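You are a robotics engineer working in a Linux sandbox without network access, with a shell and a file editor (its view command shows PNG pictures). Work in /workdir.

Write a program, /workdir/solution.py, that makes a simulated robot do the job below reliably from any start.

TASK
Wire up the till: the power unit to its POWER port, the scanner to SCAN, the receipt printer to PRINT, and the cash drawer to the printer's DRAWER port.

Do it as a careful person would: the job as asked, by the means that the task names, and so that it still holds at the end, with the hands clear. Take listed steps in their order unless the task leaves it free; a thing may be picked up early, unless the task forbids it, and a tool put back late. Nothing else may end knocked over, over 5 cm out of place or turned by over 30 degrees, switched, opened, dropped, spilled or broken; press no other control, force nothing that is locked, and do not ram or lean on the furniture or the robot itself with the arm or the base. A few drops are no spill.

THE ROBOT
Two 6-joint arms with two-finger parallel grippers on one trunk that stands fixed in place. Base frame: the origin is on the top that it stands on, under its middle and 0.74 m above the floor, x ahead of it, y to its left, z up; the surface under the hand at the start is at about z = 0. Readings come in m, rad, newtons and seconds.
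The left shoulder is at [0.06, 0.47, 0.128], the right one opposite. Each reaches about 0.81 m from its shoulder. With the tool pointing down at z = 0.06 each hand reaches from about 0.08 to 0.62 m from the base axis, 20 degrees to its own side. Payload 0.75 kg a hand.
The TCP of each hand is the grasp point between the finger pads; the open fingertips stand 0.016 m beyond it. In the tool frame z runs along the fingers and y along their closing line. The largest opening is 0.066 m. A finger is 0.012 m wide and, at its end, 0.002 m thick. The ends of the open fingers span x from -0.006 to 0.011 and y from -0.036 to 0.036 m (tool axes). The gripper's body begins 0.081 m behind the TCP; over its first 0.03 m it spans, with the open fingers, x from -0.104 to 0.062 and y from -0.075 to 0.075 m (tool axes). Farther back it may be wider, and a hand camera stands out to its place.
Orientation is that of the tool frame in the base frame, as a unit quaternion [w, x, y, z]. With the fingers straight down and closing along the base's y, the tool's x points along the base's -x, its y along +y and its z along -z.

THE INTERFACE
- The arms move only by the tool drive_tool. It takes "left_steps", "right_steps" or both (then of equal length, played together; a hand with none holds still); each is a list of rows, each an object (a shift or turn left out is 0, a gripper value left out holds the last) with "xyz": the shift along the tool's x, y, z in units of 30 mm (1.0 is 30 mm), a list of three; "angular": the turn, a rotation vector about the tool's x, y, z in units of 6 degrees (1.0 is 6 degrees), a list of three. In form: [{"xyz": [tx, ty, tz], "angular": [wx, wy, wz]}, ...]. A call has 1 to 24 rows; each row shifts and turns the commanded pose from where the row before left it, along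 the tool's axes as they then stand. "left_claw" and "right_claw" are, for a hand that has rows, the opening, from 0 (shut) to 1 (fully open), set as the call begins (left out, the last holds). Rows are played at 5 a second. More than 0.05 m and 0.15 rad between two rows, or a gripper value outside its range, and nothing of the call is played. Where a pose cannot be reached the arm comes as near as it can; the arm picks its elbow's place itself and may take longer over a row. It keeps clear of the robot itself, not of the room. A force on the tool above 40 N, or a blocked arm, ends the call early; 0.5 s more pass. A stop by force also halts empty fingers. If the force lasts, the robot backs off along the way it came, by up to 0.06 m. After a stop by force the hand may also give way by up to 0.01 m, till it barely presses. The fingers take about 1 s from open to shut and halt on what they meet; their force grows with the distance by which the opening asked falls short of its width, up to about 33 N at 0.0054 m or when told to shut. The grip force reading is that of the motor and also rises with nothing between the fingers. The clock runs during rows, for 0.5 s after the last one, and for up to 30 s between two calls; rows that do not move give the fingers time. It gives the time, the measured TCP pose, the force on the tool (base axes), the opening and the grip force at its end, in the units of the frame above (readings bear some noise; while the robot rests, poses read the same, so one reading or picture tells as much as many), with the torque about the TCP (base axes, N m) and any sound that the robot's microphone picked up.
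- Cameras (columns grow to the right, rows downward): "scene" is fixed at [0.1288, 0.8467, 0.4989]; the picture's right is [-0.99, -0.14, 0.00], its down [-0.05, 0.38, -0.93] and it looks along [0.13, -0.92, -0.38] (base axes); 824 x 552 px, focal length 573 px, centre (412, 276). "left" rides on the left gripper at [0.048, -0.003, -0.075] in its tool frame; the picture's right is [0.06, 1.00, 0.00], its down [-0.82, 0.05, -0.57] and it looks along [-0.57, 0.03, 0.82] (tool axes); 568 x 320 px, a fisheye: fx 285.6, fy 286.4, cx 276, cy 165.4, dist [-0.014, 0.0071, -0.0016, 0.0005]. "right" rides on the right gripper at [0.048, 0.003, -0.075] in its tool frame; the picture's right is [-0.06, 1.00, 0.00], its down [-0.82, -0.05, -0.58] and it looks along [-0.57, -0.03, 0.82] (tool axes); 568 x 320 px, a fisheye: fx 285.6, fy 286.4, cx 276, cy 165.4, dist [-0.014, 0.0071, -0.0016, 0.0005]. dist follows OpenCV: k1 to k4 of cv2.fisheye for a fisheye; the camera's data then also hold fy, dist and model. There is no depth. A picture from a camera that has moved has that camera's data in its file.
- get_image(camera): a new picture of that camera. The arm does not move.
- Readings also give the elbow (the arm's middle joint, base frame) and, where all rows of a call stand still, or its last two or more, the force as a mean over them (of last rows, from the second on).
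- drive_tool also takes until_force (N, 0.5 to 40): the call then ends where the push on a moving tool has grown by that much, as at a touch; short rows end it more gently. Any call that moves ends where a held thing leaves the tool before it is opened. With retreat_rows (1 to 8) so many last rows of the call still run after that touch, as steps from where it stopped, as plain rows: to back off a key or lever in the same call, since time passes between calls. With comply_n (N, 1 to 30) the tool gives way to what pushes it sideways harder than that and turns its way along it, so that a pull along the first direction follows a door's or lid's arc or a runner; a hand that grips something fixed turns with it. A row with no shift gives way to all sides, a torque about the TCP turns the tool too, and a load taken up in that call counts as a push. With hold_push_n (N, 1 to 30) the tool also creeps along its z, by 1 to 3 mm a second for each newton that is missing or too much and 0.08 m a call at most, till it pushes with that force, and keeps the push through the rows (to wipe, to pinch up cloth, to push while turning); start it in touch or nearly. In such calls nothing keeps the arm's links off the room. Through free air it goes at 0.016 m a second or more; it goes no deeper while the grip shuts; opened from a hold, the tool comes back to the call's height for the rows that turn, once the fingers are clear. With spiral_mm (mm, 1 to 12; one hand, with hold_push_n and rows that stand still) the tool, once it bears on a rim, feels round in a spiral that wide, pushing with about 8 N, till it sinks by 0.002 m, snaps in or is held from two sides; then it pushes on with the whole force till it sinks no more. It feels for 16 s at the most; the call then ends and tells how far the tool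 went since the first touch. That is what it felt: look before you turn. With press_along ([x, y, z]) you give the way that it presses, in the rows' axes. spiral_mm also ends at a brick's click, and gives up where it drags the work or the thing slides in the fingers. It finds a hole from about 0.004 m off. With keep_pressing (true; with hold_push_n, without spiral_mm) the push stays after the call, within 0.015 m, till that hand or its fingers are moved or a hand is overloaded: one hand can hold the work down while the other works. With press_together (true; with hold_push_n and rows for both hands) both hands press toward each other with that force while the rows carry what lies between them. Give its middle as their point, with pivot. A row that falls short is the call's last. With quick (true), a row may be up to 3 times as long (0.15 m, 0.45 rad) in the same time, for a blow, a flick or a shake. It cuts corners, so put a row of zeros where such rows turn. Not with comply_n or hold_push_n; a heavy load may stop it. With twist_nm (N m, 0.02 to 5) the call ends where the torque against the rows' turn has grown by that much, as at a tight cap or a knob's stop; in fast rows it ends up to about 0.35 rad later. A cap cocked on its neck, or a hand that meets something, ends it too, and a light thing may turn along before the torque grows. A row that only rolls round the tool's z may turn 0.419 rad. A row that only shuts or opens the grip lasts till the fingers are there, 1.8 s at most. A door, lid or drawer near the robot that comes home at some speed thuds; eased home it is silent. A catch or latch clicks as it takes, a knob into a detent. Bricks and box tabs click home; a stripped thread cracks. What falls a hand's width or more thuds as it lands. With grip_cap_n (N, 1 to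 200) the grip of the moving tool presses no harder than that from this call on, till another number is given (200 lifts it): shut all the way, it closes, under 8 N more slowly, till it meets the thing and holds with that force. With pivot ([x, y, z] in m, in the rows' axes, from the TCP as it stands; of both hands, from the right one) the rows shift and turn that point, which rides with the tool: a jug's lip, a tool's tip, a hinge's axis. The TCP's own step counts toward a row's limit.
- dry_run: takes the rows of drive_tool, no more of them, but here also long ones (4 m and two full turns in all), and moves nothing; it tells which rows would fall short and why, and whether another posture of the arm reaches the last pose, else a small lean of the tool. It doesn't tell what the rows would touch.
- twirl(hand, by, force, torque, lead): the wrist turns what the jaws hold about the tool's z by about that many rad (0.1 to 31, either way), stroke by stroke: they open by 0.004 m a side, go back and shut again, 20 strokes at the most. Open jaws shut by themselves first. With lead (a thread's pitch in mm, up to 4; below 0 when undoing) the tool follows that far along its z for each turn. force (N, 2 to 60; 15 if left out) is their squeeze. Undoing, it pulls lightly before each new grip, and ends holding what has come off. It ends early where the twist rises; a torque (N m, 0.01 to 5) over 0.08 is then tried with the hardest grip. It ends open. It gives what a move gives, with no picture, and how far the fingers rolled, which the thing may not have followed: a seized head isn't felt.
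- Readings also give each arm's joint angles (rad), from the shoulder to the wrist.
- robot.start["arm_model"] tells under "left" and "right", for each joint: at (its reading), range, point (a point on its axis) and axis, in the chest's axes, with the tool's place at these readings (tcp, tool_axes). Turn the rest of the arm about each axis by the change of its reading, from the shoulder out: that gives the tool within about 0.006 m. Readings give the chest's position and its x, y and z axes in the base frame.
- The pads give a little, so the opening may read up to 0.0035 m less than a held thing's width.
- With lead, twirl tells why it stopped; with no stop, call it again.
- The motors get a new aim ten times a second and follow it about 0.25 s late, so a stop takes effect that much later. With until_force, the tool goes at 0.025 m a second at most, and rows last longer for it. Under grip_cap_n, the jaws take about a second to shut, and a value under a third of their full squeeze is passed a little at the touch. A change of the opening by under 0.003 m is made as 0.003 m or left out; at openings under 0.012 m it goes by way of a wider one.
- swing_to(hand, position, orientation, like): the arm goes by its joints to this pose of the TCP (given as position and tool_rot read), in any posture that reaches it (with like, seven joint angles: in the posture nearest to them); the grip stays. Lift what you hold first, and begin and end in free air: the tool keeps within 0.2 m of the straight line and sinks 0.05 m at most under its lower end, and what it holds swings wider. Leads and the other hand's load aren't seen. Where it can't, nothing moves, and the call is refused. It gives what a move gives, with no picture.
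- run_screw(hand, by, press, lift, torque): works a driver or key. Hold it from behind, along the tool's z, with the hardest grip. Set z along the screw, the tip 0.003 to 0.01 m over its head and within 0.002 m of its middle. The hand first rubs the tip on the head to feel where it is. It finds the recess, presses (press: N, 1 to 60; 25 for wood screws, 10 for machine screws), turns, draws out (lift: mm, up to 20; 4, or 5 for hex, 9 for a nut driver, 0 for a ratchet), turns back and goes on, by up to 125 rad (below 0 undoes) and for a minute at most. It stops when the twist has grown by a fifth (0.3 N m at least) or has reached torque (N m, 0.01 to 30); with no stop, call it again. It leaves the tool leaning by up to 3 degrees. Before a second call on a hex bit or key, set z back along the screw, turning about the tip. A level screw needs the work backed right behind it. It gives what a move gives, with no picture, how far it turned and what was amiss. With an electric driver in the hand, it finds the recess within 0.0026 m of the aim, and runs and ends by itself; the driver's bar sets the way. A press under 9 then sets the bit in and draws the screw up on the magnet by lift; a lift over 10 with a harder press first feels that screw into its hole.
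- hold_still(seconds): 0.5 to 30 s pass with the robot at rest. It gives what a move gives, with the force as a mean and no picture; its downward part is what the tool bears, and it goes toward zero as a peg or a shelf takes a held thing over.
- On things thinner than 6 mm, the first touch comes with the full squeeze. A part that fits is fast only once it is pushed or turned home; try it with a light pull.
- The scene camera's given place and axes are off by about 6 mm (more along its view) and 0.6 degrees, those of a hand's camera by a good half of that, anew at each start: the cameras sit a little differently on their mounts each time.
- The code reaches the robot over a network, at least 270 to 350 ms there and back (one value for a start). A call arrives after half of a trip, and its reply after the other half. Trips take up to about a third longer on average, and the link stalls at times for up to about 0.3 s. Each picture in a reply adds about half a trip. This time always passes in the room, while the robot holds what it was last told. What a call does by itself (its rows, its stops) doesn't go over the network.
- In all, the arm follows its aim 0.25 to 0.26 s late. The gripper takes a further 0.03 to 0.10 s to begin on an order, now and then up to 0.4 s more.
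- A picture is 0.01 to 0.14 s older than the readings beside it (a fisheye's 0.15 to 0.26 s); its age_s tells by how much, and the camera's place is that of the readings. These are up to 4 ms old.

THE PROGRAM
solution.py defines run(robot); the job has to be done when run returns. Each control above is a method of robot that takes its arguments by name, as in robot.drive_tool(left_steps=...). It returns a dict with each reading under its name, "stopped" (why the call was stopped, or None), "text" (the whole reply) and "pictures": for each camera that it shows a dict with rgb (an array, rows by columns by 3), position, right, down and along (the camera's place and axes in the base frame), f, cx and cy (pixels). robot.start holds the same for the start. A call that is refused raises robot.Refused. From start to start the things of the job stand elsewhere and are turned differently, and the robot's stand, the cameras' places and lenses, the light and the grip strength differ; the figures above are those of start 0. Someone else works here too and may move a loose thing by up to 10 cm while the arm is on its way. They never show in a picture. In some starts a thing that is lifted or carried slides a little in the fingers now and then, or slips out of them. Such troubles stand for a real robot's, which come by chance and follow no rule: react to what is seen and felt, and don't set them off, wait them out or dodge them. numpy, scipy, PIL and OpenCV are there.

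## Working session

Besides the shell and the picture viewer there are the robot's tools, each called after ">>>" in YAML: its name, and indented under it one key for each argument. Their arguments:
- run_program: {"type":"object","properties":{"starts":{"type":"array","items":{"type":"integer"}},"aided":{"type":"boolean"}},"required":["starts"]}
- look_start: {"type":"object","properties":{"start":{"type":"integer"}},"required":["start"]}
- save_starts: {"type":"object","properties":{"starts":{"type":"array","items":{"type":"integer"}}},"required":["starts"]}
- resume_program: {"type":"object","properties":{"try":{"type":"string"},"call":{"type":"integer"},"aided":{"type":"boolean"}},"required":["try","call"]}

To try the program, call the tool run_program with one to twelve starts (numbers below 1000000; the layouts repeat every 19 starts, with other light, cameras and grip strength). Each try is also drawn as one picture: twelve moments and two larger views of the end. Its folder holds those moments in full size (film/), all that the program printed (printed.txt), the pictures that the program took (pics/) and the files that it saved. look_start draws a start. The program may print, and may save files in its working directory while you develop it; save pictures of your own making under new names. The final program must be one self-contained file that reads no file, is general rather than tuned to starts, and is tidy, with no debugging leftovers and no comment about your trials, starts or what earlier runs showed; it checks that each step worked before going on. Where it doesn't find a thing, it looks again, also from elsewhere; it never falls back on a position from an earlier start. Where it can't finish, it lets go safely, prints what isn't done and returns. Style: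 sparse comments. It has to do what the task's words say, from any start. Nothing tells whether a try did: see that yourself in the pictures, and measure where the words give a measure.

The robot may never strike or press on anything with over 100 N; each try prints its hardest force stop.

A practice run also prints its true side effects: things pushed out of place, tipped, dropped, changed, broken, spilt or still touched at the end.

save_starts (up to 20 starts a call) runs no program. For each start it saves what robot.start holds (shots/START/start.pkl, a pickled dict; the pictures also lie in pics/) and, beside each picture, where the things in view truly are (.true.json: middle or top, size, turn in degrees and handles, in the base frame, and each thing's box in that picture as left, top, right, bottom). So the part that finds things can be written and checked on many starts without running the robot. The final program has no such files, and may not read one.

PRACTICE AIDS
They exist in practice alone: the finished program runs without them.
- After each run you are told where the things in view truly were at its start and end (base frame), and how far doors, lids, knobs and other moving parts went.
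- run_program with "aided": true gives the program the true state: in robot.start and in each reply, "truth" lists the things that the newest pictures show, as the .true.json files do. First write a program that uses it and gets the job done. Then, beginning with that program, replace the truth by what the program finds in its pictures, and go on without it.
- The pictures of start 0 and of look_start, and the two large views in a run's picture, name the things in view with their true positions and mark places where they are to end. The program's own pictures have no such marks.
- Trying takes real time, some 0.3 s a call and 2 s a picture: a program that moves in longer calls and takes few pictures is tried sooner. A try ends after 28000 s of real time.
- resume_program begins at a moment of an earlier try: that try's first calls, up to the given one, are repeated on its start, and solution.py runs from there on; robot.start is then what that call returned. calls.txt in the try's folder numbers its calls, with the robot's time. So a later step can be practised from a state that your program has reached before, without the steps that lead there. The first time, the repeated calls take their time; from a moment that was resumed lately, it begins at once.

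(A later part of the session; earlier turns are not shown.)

>>> run_program:
  starts: [174,193,212,231,122,123,124,126,127,128,129,130]

```text
start 174: the program ran to its end; ended at 869 s after 511 calls; force stops 0; side effects: none; picture: runs/033_start174/film.png
truly, at the start (base frame, m): red lead middle [0.236, 0.061, 0.003]; red plug middle [0.255, 0.284, 0.008], turned -5.0 degrees; red plug middle [0.216, -0.163, 0.008], turned 175.0 degrees; yellow lead middle [0.154, -0.087, 0.003]; yellow plug middle [0.163, 0.139, 0.008], turned -2.0 degrees; yellow plug middle [0.145, -0.312, 0.008], turned 178.0 degrees; blue lead middle [0.111, 0.109, 0.003]; blue plug middle [0.153, 0.329, 0.008], turned -12.0 degrees; blue plug middle [0.082, -0.112, 0.008], turned 174.0 degrees; black lead middle [0.043, -0.118, 0.003]; black plug middle [0.075, 0.104, 0.008], turned -8.0 degrees; black plug middle [0.012, -0.34, 0.008], turned 172.0 degrees
truly, at the end (base frame, m): red lead middle [0.163, 0.259, 0.014]; red plug middle [0.266, 0.385, 0.032], turned -90.0 degrees; red plug middle [0.267, 0.145, 0.032], turned -90.0 degrees; yellow lead middle [0.151, -0.226, 0.014]; yellow plug middle [0.269, -0.168, 0.032], turned -90.0 degrees; yellow plug middle [0.269, -0.3, 0.032], turned -90.0 degrees; blue lead middle [0.155, 0.171, 0.016]; blue plug middle [0.267, 0.27, 0.032], turned -89.0 degrees; blue plug middle [0.267, 0.075, 0.033], turned -90.0 degrees; black lead middle [0.163, -0.083, 0.014]; black plug middle [0.267, 0.005, 0.032], turned -90.0 degrees; black plug middle [0.267, -0.103, 0.032], turned -89.0 degrees; front fence middle [0.238, 0.594, 0.029], turned 0.0 degrees; lane divider middle [0.268, 0.642, 0.038], turned -90.0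 degrees; fittings block middle [0.238, 0.642, 0.01], turned -90.0 degrees; display leaflet middle [0.512, 0.65, 0.133], turned -90.0 degrees
[271] TROUBLE the fingers do not hold the plug alone and squarely
All four leads are plugged in.
cpu 73 real 961

start 193: the program ran to its end; ended at 987 s after 597 calls; force stops 0; side effects: none; picture: runs/033_start193/film.png
truly, at the start (base frame, m): red lead middle [0.236, 0.061, 0.003]; red plug middle [0.255, 0.284, 0.008], turned -5.0 degrees; red plug middle [0.216, -0.163, 0.008], turned 175.0 degrees; yellow lead middle [0.154, -0.087, 0.003]; yellow plug middle [0.163, 0.139, 0.008], turned -2.0 degrees; yellow plug middle [0.145, -0.312, 0.008], turned 178.0 degrees; blue lead middle [0.111, 0.109, 0.003]; blue plug middle [0.153, 0.329, 0.008], turned -12.0 degrees; blue plug middle [0.082, -0.112, 0.008], turned 174.0 degrees; black lead middle [0.043, -0.118, 0.003]; black plug middle [0.075, 0.104, 0.008], turned -8.0 degrees; black plug middle [0.012, -0.34, 0.008], turned 172.0 degrees
truly, at the end (base frame, m): red lead middle [0.164, 0.261, 0.014]; red plug middle [0.267, 0.385, 0.032], turned -90.0 degrees; red plug middle [0.267, 0.145, 0.032], turned -90.0 degrees; yellow lead middle [0.151, -0.241, 0.013]; yellow plug middle [0.269, -0.168, 0.032], turned -90.0 degrees; yellow plug middle [0.269, -0.3, 0.032], turned -90.0 degrees; blue lead middle [0.155, 0.167, 0.014]; blue plug middle [0.267, 0.27, 0.032], turned -90.0 degrees; blue plug middle [0.267, 0.075, 0.032], turned -89.0 degrees; black lead middle [0.151, -0.054, 0.014]; black plug middle [0.267, 0.005, 0.032], turned -90.0 degrees; black plug middle [0.267, -0.103, 0.032], turned -89.0 degrees; front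 fence middle [0.238, 0.594, 0.029], turned 0.0 degrees; lane divider middle [0.268, 0.642, 0.038], turned -90.0 degrees; fittings block middle [0.238, 0.642, 0.01], turned -90.0 degrees; price ticket middle [0.163, 0.66, 0.03], turned -90.0 degrees
[185] TROUBLE the fingers do not hold the plug alone and squarely
All four leads are plugged in.
cpu 85 real 1065

start 212: the program ran to its end; ended at 1183 s after 724 calls; force stops 0; side effects: none; picture: runs/033_start212/film.png
truly, at the start (base frame, m): red lead middle [0.236, 0.061, 0.003]; red plug middle [0.255, 0.284, 0.008], turned -5.0 degrees; red plug middle [0.216, -0.163, 0.008], turned 175.0 degrees; yellow lead middle [0.154, -0.087, 0.003]; yellow plug middle [0.163, 0.139, 0.008], turned -2.0 degrees; yellow plug middle [0.145, -0.312, 0.008], turned 178.0 degrees; blue lead middle [0.111, 0.109, 0.003]; blue plug middle [0.153, 0.329, 0.008], turned -12.0 degrees; blue plug middle [0.082, -0.112, 0.008], turned 174.0 degrees; black lead middle [0.043, -0.118, 0.003]; black plug middle [0.075, 0.104, 0.008], turned -8.0 degrees; black plug middle [0.012, -0.34, 0.008], turned 172.0 degrees
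truly, at the end (base frame, m): red lead middle [0.163, 0.259, 0.015]; red plug middle [0.267, 0.145, 0.032], turned -90.0 degrees; yellow lead middle [0.151, -0.237, 0.013]; yellow plug middle [0.269, -0.168, 0.032], turned -90.0 degrees; yellow plug middle [0.269, -0.3, 0.032], turned -90.0 degrees; blue lead middle [0.156, 0.167, 0.014]; blue plug middle [0.267, 0.27, 0.032], turned -90.0 degrees; blue plug middle [0.267, 0.075, 0.032], turned -90.0 degrees; black lead middle [0.151, -0.056, 0.015]; black plug middle [0.267, 0.005, 0.032], turned -91.0 degrees; black plug middle [0.267, -0.102, 0.032], turned -90.0 degrees; display leaflet middle [0.512, 0.65, 0.133], turned -90.0 degrees
[87] TROUBLE a pose was out of reach
[116] TROUBLE no way to carry the plug
[146] TROUBLE the plug cannot be put in the way it is held
[200] TROUBLE the plug cannot be put in the way it is held
[223] TROUBLE the plug cannot be put in the way it is held
[281] TROUBLE the plug cannot be put in the way it is held
[306] TROUBLE the plug cannot be put in the way it is held
All four leads are plugged in.
cpu 98 real 1235

start 231: the program ran to its end; ended at 941 s after 555 calls; force stops 0; side effects: none; picture: runs/033_start231/film.png
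truly, at the start (base frame, m): red lead middle [0.236, 0.061, 0.003]; red plug middle [0.255, 0.284, 0.008], turned -5.0 degrees; red plug middle [0.216, -0.163, 0.008], turned 175.0 degrees; yellow lead middle [0.154, -0.087, 0.003]; yellow plug middle [0.163, 0.139, 0.008], turned -2.0 degrees; yellow plug middle [0.145, -0.312, 0.008], turned 178.0 degrees; blue lead middle [0.111, 0.109, 0.003]; blue plug middle [0.153, 0.329, 0.008], turned -12.0 degrees; blue plug middle [0.082, -0.112, 0.008], turned 174.0 degrees; black lead middle [0.043, -0.118, 0.003]; black plug middle [0.075, 0.104, 0.008], turned -8.0 degrees; black plug middle [0.012, -0.34, 0.008], turned 172.0 degrees
truly, at the end (base frame, m): red lead middle [0.164, 0.264, 0.014]; red plug middle [0.266, 0.385, 0.032], turned -90.0 degrees; red plug middle [0.267, 0.145, 0.032], turned -90.0 degrees; yellow lead middle [0.15, -0.236, 0.015]; yellow plug middle [0.269, -0.168, 0.032], turned -90.0 degrees; yellow plug middle [0.269, -0.3, 0.032], turned -90.0 degrees; blue lead middle [0.155, 0.17, 0.015]; blue plug middle [0.267, 0.27, 0.032], turned -89.0 degrees; blue plug middle [0.267, 0.075, 0.032], turned -89.0 degrees; black lead middle [0.151, -0.054, 0.015]; black plug middle [0.267, 0.005, 0.032], turned -90.0 degrees; black plug middle [0.267, -0.102, 0.032], turned -89.0 degrees; front fence middle [0.238, 0.594, 0.029], turned 0.0 degrees; lane divider middle [0.268, 0.642, 0.038], turned -90.0 degrees; fittings block middle [0.238, 0.642, 0.01], turned -90.0 degrees; price ticket middle [0.163, 0.66, 0.03], turned -90.0 degrees
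[183] TROUBLE the fingers do not hold the plug alone and squarely
All four leads are plugged in.
cpu 72 real 1017

start 122: the program ran to its end; ended at 626 s after 360 calls; force stops 0; side effects: none; picture: runs/033_start122/film.png
truly, at the start (base frame, m): red lead middle [0.33, 0.148, 0.003]; red plug middle [0.311, 0.371, 0.008], turned 5.0 degrees; red plug middle [0.349, -0.076, 0.008], turned -175.0 degrees; yellow lead middle [0.287, -0.169, 0.003]; yellow plug middle [0.28, 0.057, 0.008], turned 2.0 degrees; yellow plug middle [0.294, -0.395, 0.008], turned -178.0 degrees; blue lead middle [0.25, 0.024, 0.003]; blue plug middle [0.203, 0.243, 0.008], turned 12.0 degrees; blue plug middle [0.297, -0.195, 0.008], turned -168.0 degrees; black lead middle [0.185, -0.11, 0.003]; black plug middle [0.179, 0.114, 0.008], turned 2.0 degrees; black plug middle [0.191, -0.334, 0.008], turned -178.0 degrees
truly, at the end (base frame, m): red lead middle [0.263, 0.261, 0.014]; red plug middle [0.367, 0.385, 0.032], turned -90.0 degrees; red plug middle [0.367, 0.145, 0.032], turned -90.0 degrees; yellow lead middle [0.251, -0.243, 0.014]; yellow plug middle [0.369, -0.168, 0.031], turned -91.0 degrees; yellow plug middle [0.369, -0.3, 0.032], turned -90.0 degrees; blue lead middle [0.255, 0.168, 0.015]; blue plug middle [0.367, 0.27, 0.032], turned -90.0 degrees; blue plug middle [0.367, 0.075, 0.032], turned -90.0 degrees; black lead middle [0.251, -0.057, 0.016]; black plug middle [0.367, 0.005, 0.032], turned -89.0 degrees; black plug middle [0.367, -0.102, 0.032], turned -90.0 degrees
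All four leads are plugged in.
cpu 38 real 745

start 123: the program ran to its end; ended at 930 s after 517 calls; force stops 0; side effects: none; picture: runs/033_start123/film.png
truly, at the start (base frame, m): red lead middle [0.244, 0.197, 0.003]; red plug middle [0.206, 0.418, 0.008], turned 10.0 degrees; red plug middle [0.282, -0.024, 0.008], turned -170.0 degrees; yellow lead middle [0.235, -0.209, 0.003]; yellow plug middle [0.187, 0.011, 0.008], turned 18.0 degrees; yellow plug middle [0.258, -0.434, 0.008], turned -178.0 degrees; blue lead middle [0.242, 0.012, 0.003]; blue plug middle [0.218, 0.235, 0.008], turned 5.0 degrees; blue plug middle [0.267, -0.211, 0.008], turned -173.0 degrees; black lead middle [0.241, -0.117, 0.003]; black plug middle [0.21, 0.105, 0.008], turned 8.0 degrees; black plug middle [0.273, -0.338, 0.008], turned -170.0 degrees
truly, at the end (base frame, m): red lead middle [0.214, 0.257, 0.013]; red plug middle [0.317, 0.385, 0.032], turned -90.0 degrees; red plug middle [0.316, 0.145, 0.032], turned -90.0 degrees; yellow lead middle [0.201, -0.235, 0.015]; yellow plug middle [0.319, -0.168, 0.032], turned -90.0 degrees; yellow plug middle [0.319, -0.3, 0.032], turned -90.0 degrees; blue lead middle [0.247, 0.117, 0.019]; blue plug middle [0.317, 0.27, 0.032], turned -89.0 degrees; blue plug middle [0.315, 0.073, 0.032], turned -85.0 degrees; black lead middle [0.217, -0.087, 0.014]; black plug middle [0.317, 0.005, 0.032], turned -89.0 degrees; black plug middle [0.317, -0.103, 0.032], turned -88.0 degrees; front fence middle [0.288, 0.594, 0.029], turned 0.0 degrees; lane divider middle [0.318, 0.642, 0.038], turned -90.0 degrees; fittings block middle [0.288, 0.642, 0.01], turned -90.0 degrees; lane divider middle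 [0.318, 0.69, 0.038], turned -90.0 degrees
[260] TROUBLE the fingers do not hold the plug alone and squarely
[282] TROUBLE the fingers do not hold the plug alone and squarely
[396] TROUBLE the fingers do not hold the plug alone and squarely
All four leads are plugged in.
cpu 71 real 1074

start 124: the program ran to its end; ended at 704 s after 374 calls; force stops 0; side effects: none; picture: runs/033_start124/film.png
truly, at the start (base frame, m): red lead middle [0.323, 0.064, 0.003]; red plug middle [0.306, 0.288, 0.008], turned 4.0 degrees; red plug middle [0.34, -0.159, 0.008], turned -176.0 degrees; yellow lead middle [0.267, -0.075, 0.003]; yellow plug middle [0.289, 0.15, 0.008], turned -5.0 degrees; yellow plug middle [0.247, -0.3, 0.008], turned 175.0 degrees; blue lead middle [0.191, 0.011, 0.003]; blue plug middle [0.147, 0.23, 0.008], turned 11.0 degrees; blue plug middle [0.236, -0.209, 0.008], turned -169.0 degrees; black lead middle [0.109, -0.02, 0.003]; black plug middle [0.049, 0.196, 0.008], turned 15.0 degrees; black plug middle [0.168, -0.236, 0.008], turned -165.0 degrees
truly, at the end (base frame, m): red lead middle [0.263, 0.26, 0.014]; red plug middle [0.367, 0.385, 0.032], turned -90.0 degrees; red plug middle [0.367, 0.145, 0.032], turned -90.0 degrees; yellow lead middle [0.251, -0.243, 0.015]; yellow plug middle [0.369, -0.168, 0.032], turned -90.0 degrees; yellow plug middle [0.369, -0.3, 0.032], turned -90.0 degrees; blue lead middle [0.255, 0.17, 0.016]; blue plug middle [0.367, 0.27, 0.032], turned -90.0 degrees; blue plug middle [0.367, 0.075, 0.032], turned -89.0 degrees; black lead middle [0.251, -0.055, 0.015]; black plug middle [0.367, 0.005, 0.033], turned -90.0 degrees; black plug middle [0.367, -0.103, 0.032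], turned -87.0 degrees
All four leads are plugged in.
cpu 47 real 767

start 126: the program ran to its end; ended at 826 s after 473 calls; force stops 0; side effects: none; picture: runs/033_start126/film.png
truly, at the start (base frame, m): red lead middle [0.339, 0.041, 0.003]; red plug middle [0.323, 0.264, 0.008], turned 4.0 degrees; red plug middle [0.354, -0.183, 0.008], turned -178.0 degrees; yellow lead middle [0.336, -0.217, 0.003]; yellow plug middle [0.327, 0.009, 0.008], turned 0.0 degrees; yellow plug middle [0.352, -0.443, 0.008], turned -177.0 degrees; blue lead middle [0.238, 0.119, 0.003]; blue plug middle [0.249, 0.343, 0.008], turned -3.0 degrees; blue plug middle [0.229, -0.105, 0.008], turned 177.0 degrees; black lead middle [0.172, -0.076, 0.003]; black plug middle [0.164, 0.147, 0.008], turned 2.0 degrees; black plug middle [0.179, -0.3, 0.008], turned -178.0 degrees
truly, at the end (base frame, m): red lead middle [0.264, 0.257, 0.013]; red plug middle [0.367, 0.385, 0.032], turned -90.0 degrees; red plug middle [0.367, 0.145, 0.032], turned -90.0 degrees; yellow lead middle [0.252, -0.231, 0.015]; yellow plug middle [0.369, -0.168, 0.032], turned -90.0 degrees; yellow plug middle [0.369, -0.3, 0.032], turned -90.0 degrees; blue lead middle [0.255, 0.172, 0.015]; blue plug middle [0.367, 0.27, 0.032], turned -90.0 degrees; blue plug middle [0.367, 0.075, 0.032], turned -90.0 degrees; black lead middle [0.263, -0.086, 0.015]; black plug middle [0.366, 0.004, 0.032], turned -88.0 degrees; black plug middle [0.367, -0.103, 0.032], turned -88.0 degrees; fittings block middle [0.338, 0.642, 0.01], turned -90.0 degrees
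[313] TROUBLE the fingers do not hold the plug alone and squarely
[335] TROUBLE stopped in row 3 (right hand): the held thing left the tool; the commanded p
All four leads are plugged in.
cpu 63 real 927

start 127: the program ran to its end; ended at 613 s after 350 calls; force stops 0; side effects: none; picture: runs/033_start127/film.png
truly, at the start (base frame, m): red lead middle [0.326, 0.162, 0.004]; red plug middle [0.35, 0.386, 0.008], turned -8.0 degrees; red plug middle [0.3, -0.061, 0.011], turned 171.0 degrees; yellow lead middle [0.264, -0.127, 0.004]; yellow plug middle [0.304, 0.095, 0.008], turned -15.0 degrees; yellow plug middle [0.252, -0.352, 0.008], turned -179.0 degrees; blue lead middle [0.283, 0.094, 0.003]; blue plug middle [0.257, 0.316, 0.008], turned 7.0 degrees; blue plug middle [0.313, -0.128, 0.008], turned -174.0 degrees; black lead middle [0.269, -0.159, 0.004]; black plug middle [0.245, 0.064, 0.008], turned 6.0 degrees; black plug middle [0.301, -0.38, 0.008], turned -173.0 degrees
truly, at the end (base frame, m): red lead middle [0.268, 0.246, 0.013]; red plug middle [0.367, 0.385, 0.032], turned -90.0 degrees; red plug middle [0.367, 0.145, 0.032], turned -89.0 degrees; yellow lead middle [0.25, -0.236, 0.014]; yellow plug middle [0.369, -0.168, 0.032], turned -90.0 degrees; yellow plug middle [0.369, -0.3, 0.032], turned -90.0 degrees; blue lead middle [0.258, 0.165, 0.012]; blue plug middle [0.367, 0.27, 0.032], turned -90.0 degrees; blue plug middle [0.367, 0.075, 0.032], turned -90.0 degrees; black lead middle [0.251, -0.053, 0.015]; black plug middle [0.366, 0.005, 0.032], turned -90.0 degrees; black plug middle [0.367, -0.102, 0.032], turned -90.0 degrees
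All four leads are plugged in.
cpu 44 real 775

start 128: the program ran to its end; ended at 833 s after 536 calls; force stops 0; side effects: none; picture: runs/033_start128/film.png
truly, at the start (base frame, m): red lead middle [0.314, 0.228, 0.003]; red plug middle [0.313, 0.452, 0.008], turned -1.0 degrees; red plug middle [0.308, 0.003, 0.008], turned 173.0 degrees; yellow lead middle [0.247, -0.18, 0.003]; yellow plug middle [0.251, 0.046, 0.008], turned -1.0 degrees; yellow plug middle [0.243, -0.406, 0.008], turned 179.0 degrees; blue lead middle [0.305, 0.102, 0.003]; blue plug middle [0.265, 0.323, 0.008], turned 10.0 degrees; blue plug middle [0.348, -0.118, 0.008], turned -169.0 degrees; black lead middle [0.119, -0.025, 0.003]; black plug middle [0.145, 0.197, 0.008], turned -7.0 degrees; black plug middle [0.092, -0.248, 0.008], turned 173.0 degrees
truly, at the end (base frame, m): red lead middle [0.263, 0.263, 0.014]; red plug middle [0.367, 0.385, 0.032], turned -90.0 degrees; red plug middle [0.367, 0.145, 0.032], turned -90.0 degrees; yellow lead middle [0.251, -0.242, 0.014]; yellow plug middle [0.369, -0.168, 0.032], turned -90.0 degrees; yellow plug middle [0.369, -0.3, 0.032], turned -91.0 degrees; blue lead middle [0.255, 0.166, 0.014]; blue plug middle [0.367, 0.27, 0.032], turned -90.0 degrees; blue plug middle [0.367, 0.075, 0.032], turned -90.0 degrees; black lead middle [0.251, -0.053, 0.015]; black plug middle [0.367, 0.005, 0.032], turned -91.0 degrees; black plug middle [0.367, -0.102, 0.032], turned -90.0 degrees
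[370] TROUBLE the fingers do not hold the plug alone and squarely
All four leads are plugged in.
cpu 65 real 900

start 129: the program ran to its end; ended at 693 s after 387 calls; force stops 0; side effects: none; picture: runs/033_start129/film.png
truly, at the start (base frame, m): red lead middle [0.329, 0.056, 0.003]; red plug middle [0.308, 0.28, 0.008], turned 5.0 degrees; red plug middle [0.349, -0.167, 0.008], turned -175.0 degrees; yellow lead middle [0.291, -0.181, 0.003]; yellow plug middle [0.26, 0.043, 0.008], turned 9.0 degrees; yellow plug middle [0.322, -0.405, 0.008], turned -172.0 degrees; blue lead middle [0.249, 0.041, 0.003]; blue plug middle [0.27, 0.263, 0.008], turned -5.0 degrees; blue plug middle [0.232, -0.183, 0.008], turned 175.0 degrees; black lead middle [0.292, -0.069, 0.003]; black plug middle [0.24, 0.148, 0.008], turned 21.0 degrees; black plug middle [0.324, -0.291, 0.008], turned -172.0 degrees
truly, at the end (base frame, m): red lead middle [0.263, 0.259, 0.014]; red plug middle [0.367, 0.385, 0.032], turned -90.0 degrees; red plug middle [0.367, 0.145, 0.032], turned -90.0 degrees; yellow lead middle [0.251, -0.243, 0.014]; yellow plug middle [0.368, -0.168, 0.032], turned -89.0 degrees; yellow plug middle [0.369, -0.3, 0.032], turned -90.0 degrees; blue lead middle [0.283, 0.126, 0.014]; blue plug middle [0.367, 0.27, 0.032], turned -89.0 degrees; blue plug middle [0.367, 0.075, 0.032], turned -88.0 degrees; black lead middle [0.259, -0.055, 0.015]; black plug middle [0.367, 0.005, 0.032], turned -89.0 degrees; black plug middle [0.367, -0.102, 0.032], turned -89.0 degrees
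[230] TROUBLE the fingers missed the plug
All four leads are plugged in.
cpu 53 real 860

start 130: the program ran to its end; ended at 633 s after 353 calls; force stops 0; side effects: none; picture: runs/033_start130/film.png
truly, at the start (base frame, m): red lead middle [0.315, 0.228, 0.003]; red plug middle [0.278, 0.449, 0.008], turned 10.0 degrees; red plug middle [0.353, 0.007, 0.008], turned -170.0 degrees; yellow lead middle [0.271, -0.097, 0.003]; yellow plug middle [0.286, 0.128, 0.008], turned -4.0 degrees; yellow plug middle [0.256, -0.323, 0.008], turned 176.0 degrees; blue lead middle [0.256, 0.001, 0.003]; blue plug middle [0.276, 0.224, 0.008], turned -5.0 degrees; blue plug middle [0.238, -0.222, 0.008], turned 175.0 degrees; black lead middle [0.152, -0.057, 0.003]; black plug middle [0.136, 0.166, 0.008], turned 4.0 degrees; black plug middle [0.167, -0.281, 0.008], turned -176.0 degrees
truly, at the end (base frame, m): red lead middle [0.263, 0.258, 0.014]; red plug middle [0.367, 0.385, 0.032], turned -90.0 degrees; red plug middle [0.367, 0.145, 0.032], turned -90.0 degrees; yellow lead middle [0.25, -0.242, 0.015]; yellow plug middle [0.369, -0.168, 0.032], turned -90.0 degrees; yellow plug middle [0.368, -0.3, 0.032], turned -90.0 degrees; blue lead middle [0.255, 0.17, 0.016]; blue plug middle [0.367, 0.27, 0.032], turned -90.0 degrees; blue plug middle [0.367, 0.075, 0.032], turned -90.0 degrees; black lead middle [0.251, -0.053, 0.015]; black plug middle [0.367, 0.005, 0.032], turned -90.0 degrees; black plug middle [0.367, -0.102, 0.032], turned -89.0 degrees; front fence middle [0.338, 0.594, 0.029], turned 0.0 degrees; price ticket middle [0.213, 0.66, 0.03], turned -90.0 degrees; price ticket middle [0.263, 0.66, 0.03], turned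 -90.0 degrees; lane divider middle [0.368, 0.642, 0.038], turned -90.0 degrees
All four leads are plugged in.
cpu 41 real 722
```

```bash
cd /workdir; ls; wc -l src/*.py; du -sh runs; ls runs | tail -15; df -h /workdir | tail -1
```

```text
dev
pics
runs
shots
solution.py
src
start0
view
   87 src/a_geom.py
  198 src/b_face.py
  279 src/c_plug.py
  125 src/d_arm.py
  246 src/e_rig.py
  649 src/f_job.py
 1584 total
4.2G	runs
032_start121
032_start125
032_start155
033_start122
033_start123
033_start124
033_start126
033_start127
033_start128
033_start129
033_start130
033_start174
033_start193
033_start212
033_start231
/dev/vda        252G  5.9G   76G   8% /
```

View /workdir/runs/033_start212/film.png

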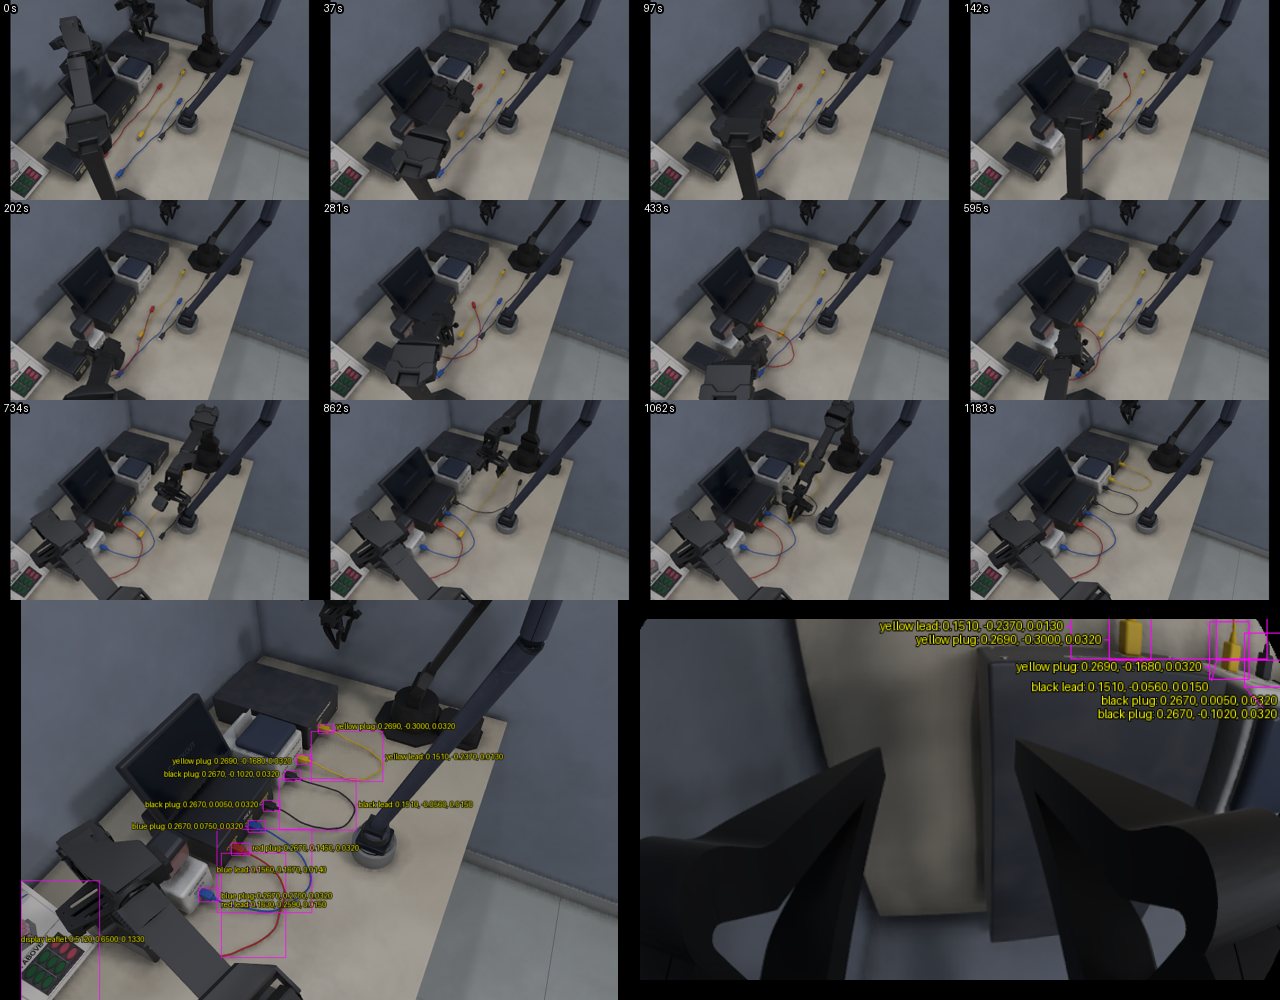

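```bash
cd /workdir; cat src/f_job.py | sed -n 1,340p
```

```text
# ---------------------------------------------------------------- the job
LEADS = (('red', 'OUT', 'POWER'), ('blue', 'SCANNER', 'SCAN'),
         ('black', 'PRINTER', 'PRINT'), ('yellow', 'LOCK', 'DRAWER'))
PINCH = np.array([0.004, 0, 0.011])
TETHER = 0.38
# A plug whose best grasp costs more than this is first pulled free by its cable.
AWKWARD = 5.5
PATCH = [v.ravel() for v in np.meshgrid(*[np.linspace(-1, 1, 11)] * 2)]
PIECE = np.outer(np.linspace(-0.007, 0.007, 8), [1, 0, 0])
HOME = {colour: length + 0.001 for colour, length in TIP.items()}


def grasp_pose(plug, along, skew, tilt, lean, gap, height):
    """The tool pinching a lying plug `along` from its middle, with the fingertips `height` over its underside."""
    M = tool_pose(0, 0, 0, heading(plug) + skew, tilt, lean)
    lowest = apply(M, [(0.0105, side * (gap / 2 + 0.001), 0.016) for side in (1, -1)])[:, 2].min()
    place = apply(plug, (along, 0, 0))
    z = max(place[2] - LYING, 0) + height - lowest
    M[:3, 3] = *(place - apply(M, PINCH))[:2], z
    return M


def laid_flat(plug, yaw):
    return frame(rot(2, np.radians(yaw)), (*plug[:2, 3], LYING))


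def wariness(grasp, tried):
    """The cost of a grasp for being like ones that were tried before."""
    return sum(2 / (1 + norm(to_vector(inv(F) @ grasp) / np.repeat((0.008, 0.2), 3)) ** 2) for F in tried)


def squared(held):
    """A plug's pose in the tool once the pads have lined it up."""
    x = held[:3, 0] * [1, 0, 1]
    x /= norm(x)
    return frame(np.c_[x, (0, 1, 0), np.cross(x, (0, 1, 0))], held[:3, 3] * [1, 0, 1])


class Job(Rig):

    def __init__(self, robot):
        super().__init__(robot)
        self.pictures = []
        self.tried, self.pinched = [], []
        self.home = set()
        self.random = np.random.default_rng(0)

    def seat(self, port, colour, depth=None):
        """The pose of a plug whose tip is `depth` inside a port, or fully home."""
        return self.port(port) @ shift((HOME[colour] if depth is None else depth) - TIP[colour] - BODY[0] / 2)

    # ---- finding

    def scan(self, arm, colour, expected=None):
        """Takes a picture and returns the loose plugs of a colour in it."""
        pic = self.look(arm)
        for port, each in self.seated.items():
            pic['free'] &= 1 - silhouette(pic, self.seat(port, each), 1.25 * BOX)
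        plugs = {c: find_plugs(pic, c, self.row[0, 3] - 0.003, expected if c == colour else None) for c in TIP}
        # A black plug in the place of a coloured one is its shadow.
        coloured = plugs['red'] + plugs['blue'] + plugs['yellow']
        plugs['black'] = [M for M in plugs['black'] if all(norm((M - P)[:3, 3]) > 0.014 for P in coloured)]
        self.pictures.append(dict(pic, plugs=plugs))
        return plugs[colour]

    def search(self, colour, y, wanted):
        """Looks over the counter, beginning round y, until so many loose plugs of a colour are seen."""
        front, plugs = self.row[0, 3], []
        views = [(front - 0.10, y, 0.22, 0), (front - 0.2, y, 0.22, 0), (front - 0.10, y - 0.15, 0.2, 0),
                 (front - 0.10, y + 0.15, 0.2, 0), (0.1, y, 0.22, 0)]
        views += [(x, 0.2 * side, 0.2, yaw * side) for side in (np.sign(y), -np.sign(y))
                  for x, yaw in ((0.14, 120), (0.2, 90))]
        views += [(x, across, 0.17, yaw) for across in sorted(np.arange(-0.4, 0.45, 0.16), key=lambda v: abs(v - y))
                  for x, yaw in ((front - 0.08, 90 * np.sign(-across)), (0.16, 0), (front - 0.06, 0))]
        for x, across, z, yaw in views:
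            across = np.clip(across, -0.36, 0.36) + self.random.uniform(-0.01, 0.01)
            arms = self.arms if across > 0 else self.arms[::-1]
            arm = next((a for a in arms for tilt, drop in ((0, 0), (0, 0.06), (15, 0.08))
                        if self.travel(a, tool_pose(x, across, z - drop, yaw, tilt))), None)
            if arm:
                for M in self.scan(arm, colour):
                    plugs = [P for P in plugs if norm(P[:3, 3] - M[:3, 3]) > 0.016] + [M]
            if len(plugs) >= wanted:
                break
        return plugs

    def hover(self, arm, place, distances):
        """Brings the camera over a place, facing along it if it can."""
        views = sorted(itertools.product((0, 15, 30, 45), (0, 20, -20, 45, -45, 90, -90), distances),
                       key=lambda view: view[0] / 15 + abs(view[1]) / 25 + abs(view[2] - distances[0]) * 20)
        return any(self.travel(arm, tool_pose(*place[:3, 3], heading(place) + turn, tilt) @ shift(z=-distance))
                   for tilt, turn, distance in views)

    def inspect(self, arm, colour, plug):
        """Looks at a plug and the cable behind it from close above, and returns the plug's pose."""
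        if self.hover(arm, plug @ shift(-0.08), (0.12, 0.15, 0.09)):
            self.scan(arm, colour)
        for turn in (0, 0.7, -0.7):
            if self.hover(arm, plug @ frame(rot(2, turn)), (0.09, 0.12)):
                found = [M for M in self.scan(arm, colour, plug) if norm((M - plug)[:3, 3]) < 0.13]
                if found:
                    return min(found, key=lambda M: norm((M - plug)[:3, 3]))
        self.tried.append(plug)
        raise Trouble('the plug is not where it was seen')

    def sampler(self, measure):
        """A function that reads a measure of the latest pictures at points in the room."""
        layers = [(pic, inv(pic['camera']), measure(pic)) for pic in self.pictures[-4:]]

        def read(points):
            values = np.full(len(points), 0.1)
            for pic, to_camera, layer in layers:
                uv = project(pic, apply(to_camera, points))[None]
                seen = sample(pic['free'], uv, cv2.INTER_NEAREST)[0] > 0
                values[seen] = sample(layer, uv)[0, seen]
            return values

        return read

    def crowding(self, plug, colour, whole_lead=False):
        """A function that tells how much of some points is covered by anything but this plug (or its lead)."""
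        def others(pic):
            own = silhouette(pic, plug, 1.15 * BOX, BOX * (1, 0.5, 0.6) - (0.028, 0, 0.001)) | whole_lead
            nose = silhouette(pic, plug, BOX * (0.6, 1, 0.9) + (0.023, 0, 0))
            ignored = {'black': nose, colour: own | nose}
            return np.max([lead_cover(pic, c) * (1 - ignored.get(c, 0)) for c in TIP], 0)

        read, neighbours = self.sampler(others), []
        for c, M in [(c, M) for pic in self.pictures[-4:] for c in TIP for M in pic['plugs'][c]]:
            if c != colour or norm(M[:3, 3] - plug[:3, 3]) > 0.016:
                neighbours = [P for P in neighbours if norm(P[:3, 3] - M[:3, 3]) > 0.014] + [M]

        def covered(points):
            values = read(points)
            for M in neighbours:
                x, y, _ = apply(inv(M), points).T
                values[(abs(x - 0.004) < 0.026) & (abs(y) < 0.009)] = 3
            return values.mean()

        return covered

    def trace(self, colour, plug):
        """Follows the cable behind a plug: the length up to, and a level frame at, each centimetre of it."""
        read = self.sampler(lambda pic: lead_cover(pic, colour))
        site = frame(rot(2, np.radians(heading(plug))), (*plug[:2, 3], CABLE)) @ shift(-0.03)
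        for length in np.arange(0.04, 0.165, 0.01):
            bends = [(site @ frame(rot(2, a)) @ shift(-0.01), a) for a in np.radians(np.arange(-30, 31, 5))]
            site = max(bends, key=lambda bend: read(apply(bend[0], PIECE)).mean() - 0.2 * abs(bend[1]))[0]
            yield length, site

    def snag(self, colour, plug, port):
        """How far behind a plug a lead lies across it, or a plugged one that it would pull taut; 0 if none does."""
        spine = apply(plug, np.linspace((-0.026, 0, 0.005), (0.012, 0, 0.005), 39))
        crossed = self.sampler(lambda pic: other_leads(pic, colour))(spine).max() > 0.8
        near = {colour} | {c for p, c in self.seated.items() if abs(PORTS[p][0] - PORTS[port][0]) < 200}
        readers = [self.sampler(lambda pic: lead_cover(pic, c)) for c in set(self.seated.values()) - near]
        return max((length for length, site in self.trace(colour, plug) for read in readers
                    if read(apply(site, 1.5 * PIECE + (0.012, 0, 0))).max() > 0.8), default=0.03 * crossed)

    # ---- planning

    def port_path(self, arm, colour, port, held, room=0.004):
        """The arm's joints in front of a port and at it, if it can put a plug in that it holds so."""
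        path = [arm.joints_for(self.seat(port, colour, depth) @ inv(held)) for depth in (-0.022, HOME[colour])]
        if all(q is not None for q in path) and self.is_clear(arm, path, 0.028, room, 0.005):
            return path
        return None

    def carry_legs(self, arm, start, end):
        """The legs of a low move between two tool poses that keeps off the devices, or None."""
        a, b = tool_numbers(start), tool_numbers(end)
        ways = sorted(itertools.product((0.06, 0.09, 0.04, 0.12, 0.02), (0.02, 0.045, 0.07, 0), (0.5, 0, 1)),
                      key=lambda way: abs(way[0] - 0.07) + 2 * (way[1] or 0.1) + 0.05 * abs(way[2] - 0.5))
        asked = 0
        for back, rise, late in ways:
            x, z = self.row[0, 3] - back, max(a[2], b[2]) + rise
            over_a, over_b = np.r_[min(a[0], x), a[1], z, a[3:]], np.r_[min(b[0], x), b[1], z, b[3:]]
            turn = [] if late == 0.5 else [np.r_[over_b[:3], a[3:]] if late else np.r_[over_a[:3], b[3:]]]
            stops, legs = [a, over_a, *turn, over_b, b], []
            for A, B in zip(stops, stops[1:]):
                legs.append(arm.line(tool_pose(*A), tool_pose(*B), 0.014))
                room = 0 if A is a else 0.004 if B is b or not rise else 0.01
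                if not self.is_clear(arm, legs[-1], 0.018, room, -0.002):
                    break
            else:
                if self.accepts(arm, sum(legs, [])):
                    return legs
                asked += 1
                if asked == 4:
                    break
        return None

    def approach(self, arm, grasp, width):
        """The arm's joints on the way down to a grasp and up again, if it keeps clear."""
        poses = grasp @ shift(z=-0.045), grasp @ shift(z=-0.02), grasp, shift(z=0.03) @ grasp
        path = [arm.joints_for(M) for M in poses]
        return path if all(q is not None for q in path) and self.is_clear(arm, path, width, 0.006, -1) else None

    def grasps(self, arm, colour, plug, port, covered):
        """Ways to take a plug, best first: (cost, tool pose, opening, joints). With no port, just to move it."""
        alongs = (-0.003, 0.001, -0.008) if port else (-0.003, 0.007, -0.009)
        tilts = (32, 24, 40, 16) if port else (20, 35, 5, -15)
        skews = (0, 12, -12, 24, -24) + (() if port else (38, -38))
        failed = sum(norm(F[:2, 3] - plug[:2, 3]) < 0.025 for F in self.tried)
        choices = []
        for along, skew in itertools.product(alongs, skews):
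            width = 0.027 + 0.0003 * abs(skew)
            M, (x, y) = plug @ frame(rot(2, np.radians(skew)), (along, 0, 0)), PATCH
            between = covered(apply(M, np.c_[0.012 * x + 0.003, 0.007 * y, 0 * x + 0.008]))
            beside = max(covered(apply(M, np.c_[0.008 * x - 0.001, side * width / 2 + 0.005 * y, 0 * x - 0.003]))
                         for side in (1, -1))
            for tilt, lean in itertools.product(tilts, (0, 8, -8, 16, -16)):
                M = grasp_pose(plug, along, skew, tilt, lean, width, 0.0042 if beside > 0.1 else 0.002)
                cost = abs(along - alongs[0]) * 120 + abs(tilt - tilts[0]) / 12 + 7 * beside + 40 * between
                cost += abs(skew / 12) ** 1.6 + abs(lean / 8) ** 1.6 + 3 * failed + wariness(M, self.tried)
                choices.append((cost, M, width))
        for cost, M, width in sorted(choices, key=lambda choice: choice[0]):
            path = self.approach(arm, M, width)
            if path and port:
                goal = self.port_path(arm, colour, port, squared(inv(M) @ plug))
                path = goal and abs(goal[0][5] - path[2][5]) < 3.6 and path + goal
            if path:
                yield cost, M, width, path

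    def pinches(self, arm, colour, plug, covered, beyond):
        """Ways to take a plug's cable beyond some length, best first: (length, cable frame, tool pose, opening)."""
        read, choices = self.sampler(lambda pic: lead_cover(pic, colour)), []
        sites = [(length, site) for length, site in self.trace(colour, plug)
                 if length > beyond and read(apply(site, PIECE)).mean() > 0.6]
        for (length, site), skew in itertools.product(sites, (0, 20, -20, 40, -40, 55, -55)):
            width, (x, y) = 0.018 + 0.0002 * abs(skew), PATCH
            jaws = np.c_[0.01 * x, (width / 2 + 0.004) * y, 0 * x]
            crowd = covered(apply(site @ frame(rot(2, np.radians(skew))), jaws))
            for tilt, lean in itertools.product((10, 25, -10, 35), (0, 8, -8, 16, -16)):
                M = grasp_pose(site, 0, skew, tilt, lean, width, -0.0005)
                cost = 20 * length + abs(skew) / 25 + abs(lean) / 6 + abs(tilt - 10) / 20
                choices.append((cost + 25 * crowd + 2 * wariness(M, self.pinched), length, site, M, width))
        for _, length, site, M, width in sorted(choices, key=lambda choice: choice[0]):
            if self.approach(arm, M, width):
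                note('pinch', _, length, site[:3, 3] * 1000, heading(site), tool_numbers(M)[3:])
                yield length, site, M, width

    def best_grasp(self, arm, colour, plug, port, covered):
        """The best grasp that the arm can get to and go on from: (cost, tool pose, opening)."""
        for cost, M, width, path in itertools.islice(self.grasps(arm, colour, plug, port, covered), 60):
            if not self.accepts(arm, path) or not self.route(arm, M @ shift(z=-0.045), width):
                continue
            end = self.seat(port, colour, -0.022) @ inv(squared(inv(M) @ plug)) if port else shift(-0.02, 0, 0.02) @ M
            if self.carry_legs(arm, shift(z=0.02) @ M, end):
                return cost, M, width
        return np.inf, None, None

    # ---- handling

    def grip(self, arm, grasp):
        """Goes down from above a grasp and closes the fingers. Returns where the tool then was."""
        self.pictures = []
        self.glide(arm, grasp @ shift(z=-0.024))
        self.glide(arm, grasp @ shift(z=-0.009))
        for _ in range(2):
            self.creep(arm, (grasp - arm.tool())[:3, 3])
            note('descent', (arm.tool() - grasp)[:3, 3] * 1000, arm.force)
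            if not 0.001 < arm.tool()[2, 3] - grasp[2, 3] < 0.0045:
                break
        reached = arm.tool()
        if norm((reached - grasp)[:3, 3]) > 0.0055 or reached[2, 3] - grasp[2, 3] > 0.0045:
            raise Trouble('the fingers did not get down')
        self.play(arm, [], 0, rest=5)
        note('gap', arm.gap)
        return reached

    def take(self, arm, plug, grasp):
        arm.held = squared(inv(self.grip(arm, grasp)) @ plug)
        if arm.gap < 0.003:
            raise Trouble('the fingers missed the plug')

    def pick(self, arm, colour, plug, grasp, width):
        """Takes a lying plug and lifts it a little."""
        self.tried.append(grasp)
        if not self.travel(arm, grasp @ shift(z=-0.045), width):
            raise Trouble('no way to the plug')
        seen, share = fit_lying(unhidden(self.look(arm), colour), colour, plug)
        moved = to_vector(inv(plug) @ seen)
        note('hover', moved * 1000, share)
        if share < 0.3 or norm(moved[:2]) > 0.007 or abs(moved[5]) > 0.2:
            raise Trouble('the plug has moved')
        self.take(arm, seen, shift(*(seen - plug)[:2, 3]) @ grasp)
        self.glide(arm, shift(z=0.02) @ arm.tool())

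    def refit_held(self, arm, colour, pic):
        """Measures how the plug sits in the fingers, where it may have slid. Returns how well its outline fits."""
        if arm.gap < 0.012:
            raise Trouble('the plug has slipped')
        eye = arm.camera_in_tool()
        M, support = fit_held(pic, colour, inv(eye) @ arm.held)
        note('held', arm.gap, to_vector(inv(arm.held) @ eye @ M) * 1000, support)
        if support >= 10:
            arm.held = eye @ M
        return support

    def check_hold(self, arm, colour):
        """Makes sure that the fingers hold the plug as planned, and no other lead with it."""
        pic, planned, tries = self.look(arm), arm.held, len(self.tried)
        support = self.refit_held(arm, colour, pic)
        between = silhouette(pic, pic['camera'] @ inv(arm.camera_in_tool()) @ arm.held, 0.8 * BOX) & pic['free']
        foreign = other_leads(pic, colour)[between > 0].sum() / (between.sum() + 1)
        slid = norm((arm.held - planned)[:3, 3])
        note('hold', support, foreign, arm.gap, slid)
        square = 0.015 < arm.gap < 0.01595 + 0.0002 * tries and slid < 0.0045 + 0.0005 * tries
        if support < 12 or foreign > 0.06 or not square:
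            raise Trouble('the fingers do not hold the plug alone and squarely')

    def carry(self, arm, goal):
        """Brings the held plug to the pose `goal`."""
        legs = self.carry_legs(arm, arm.tool(arm.aim), goal @ inv(arm.held))
        if legs is None:
            raise Trouble('no way to carry the plug')
        for leg in legs:
            self.play(arm, leg, rest=0)
            if arm.gap < 0.003:
                raise Trouble('the plug has slipped out')

    def let_go(self, arm):
        """Sets down what the hand holds, opens it and draws it back."""
        if arm.held is not None and arm.gap > 0.003:
            tip = apply(arm.tool() @ arm.held, (0.03, 0, 0))
            if tip[0] > self.row[0, 3] - 0.015:
                self.glide(arm, shift(self.row[0, 3] - 0.02 - tip[0]) @ arm.tool())
            lowest = min(apply(arm.tool() @ arm.held, HULL)[:, 2].min(), self.clearance(arm, arm.q, arm.gap)[1])
            self.glide(arm, shift(z=0.002 - lowest) @ arm.tool())
        self.release(arm)

    def release(self, arm):
        arm.held = None
        self.pictures = []
        self.play(arm, [], 0.027, rest=3)
        for away in (arm.tool() @ shift(z=-0.045), shift(z=0.04) @ arm.tool(), shift(-0.02, 0, 0.02) @ arm.tool()):
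            path = arm.line(arm.tool(), away, 0.012)
            if self.is_clear(arm, path, 0.027, min(0.003, self.clearance(arm, arm.q, 0.027)[0] - 0.001), -1):
                return self.play(arm, path)
```

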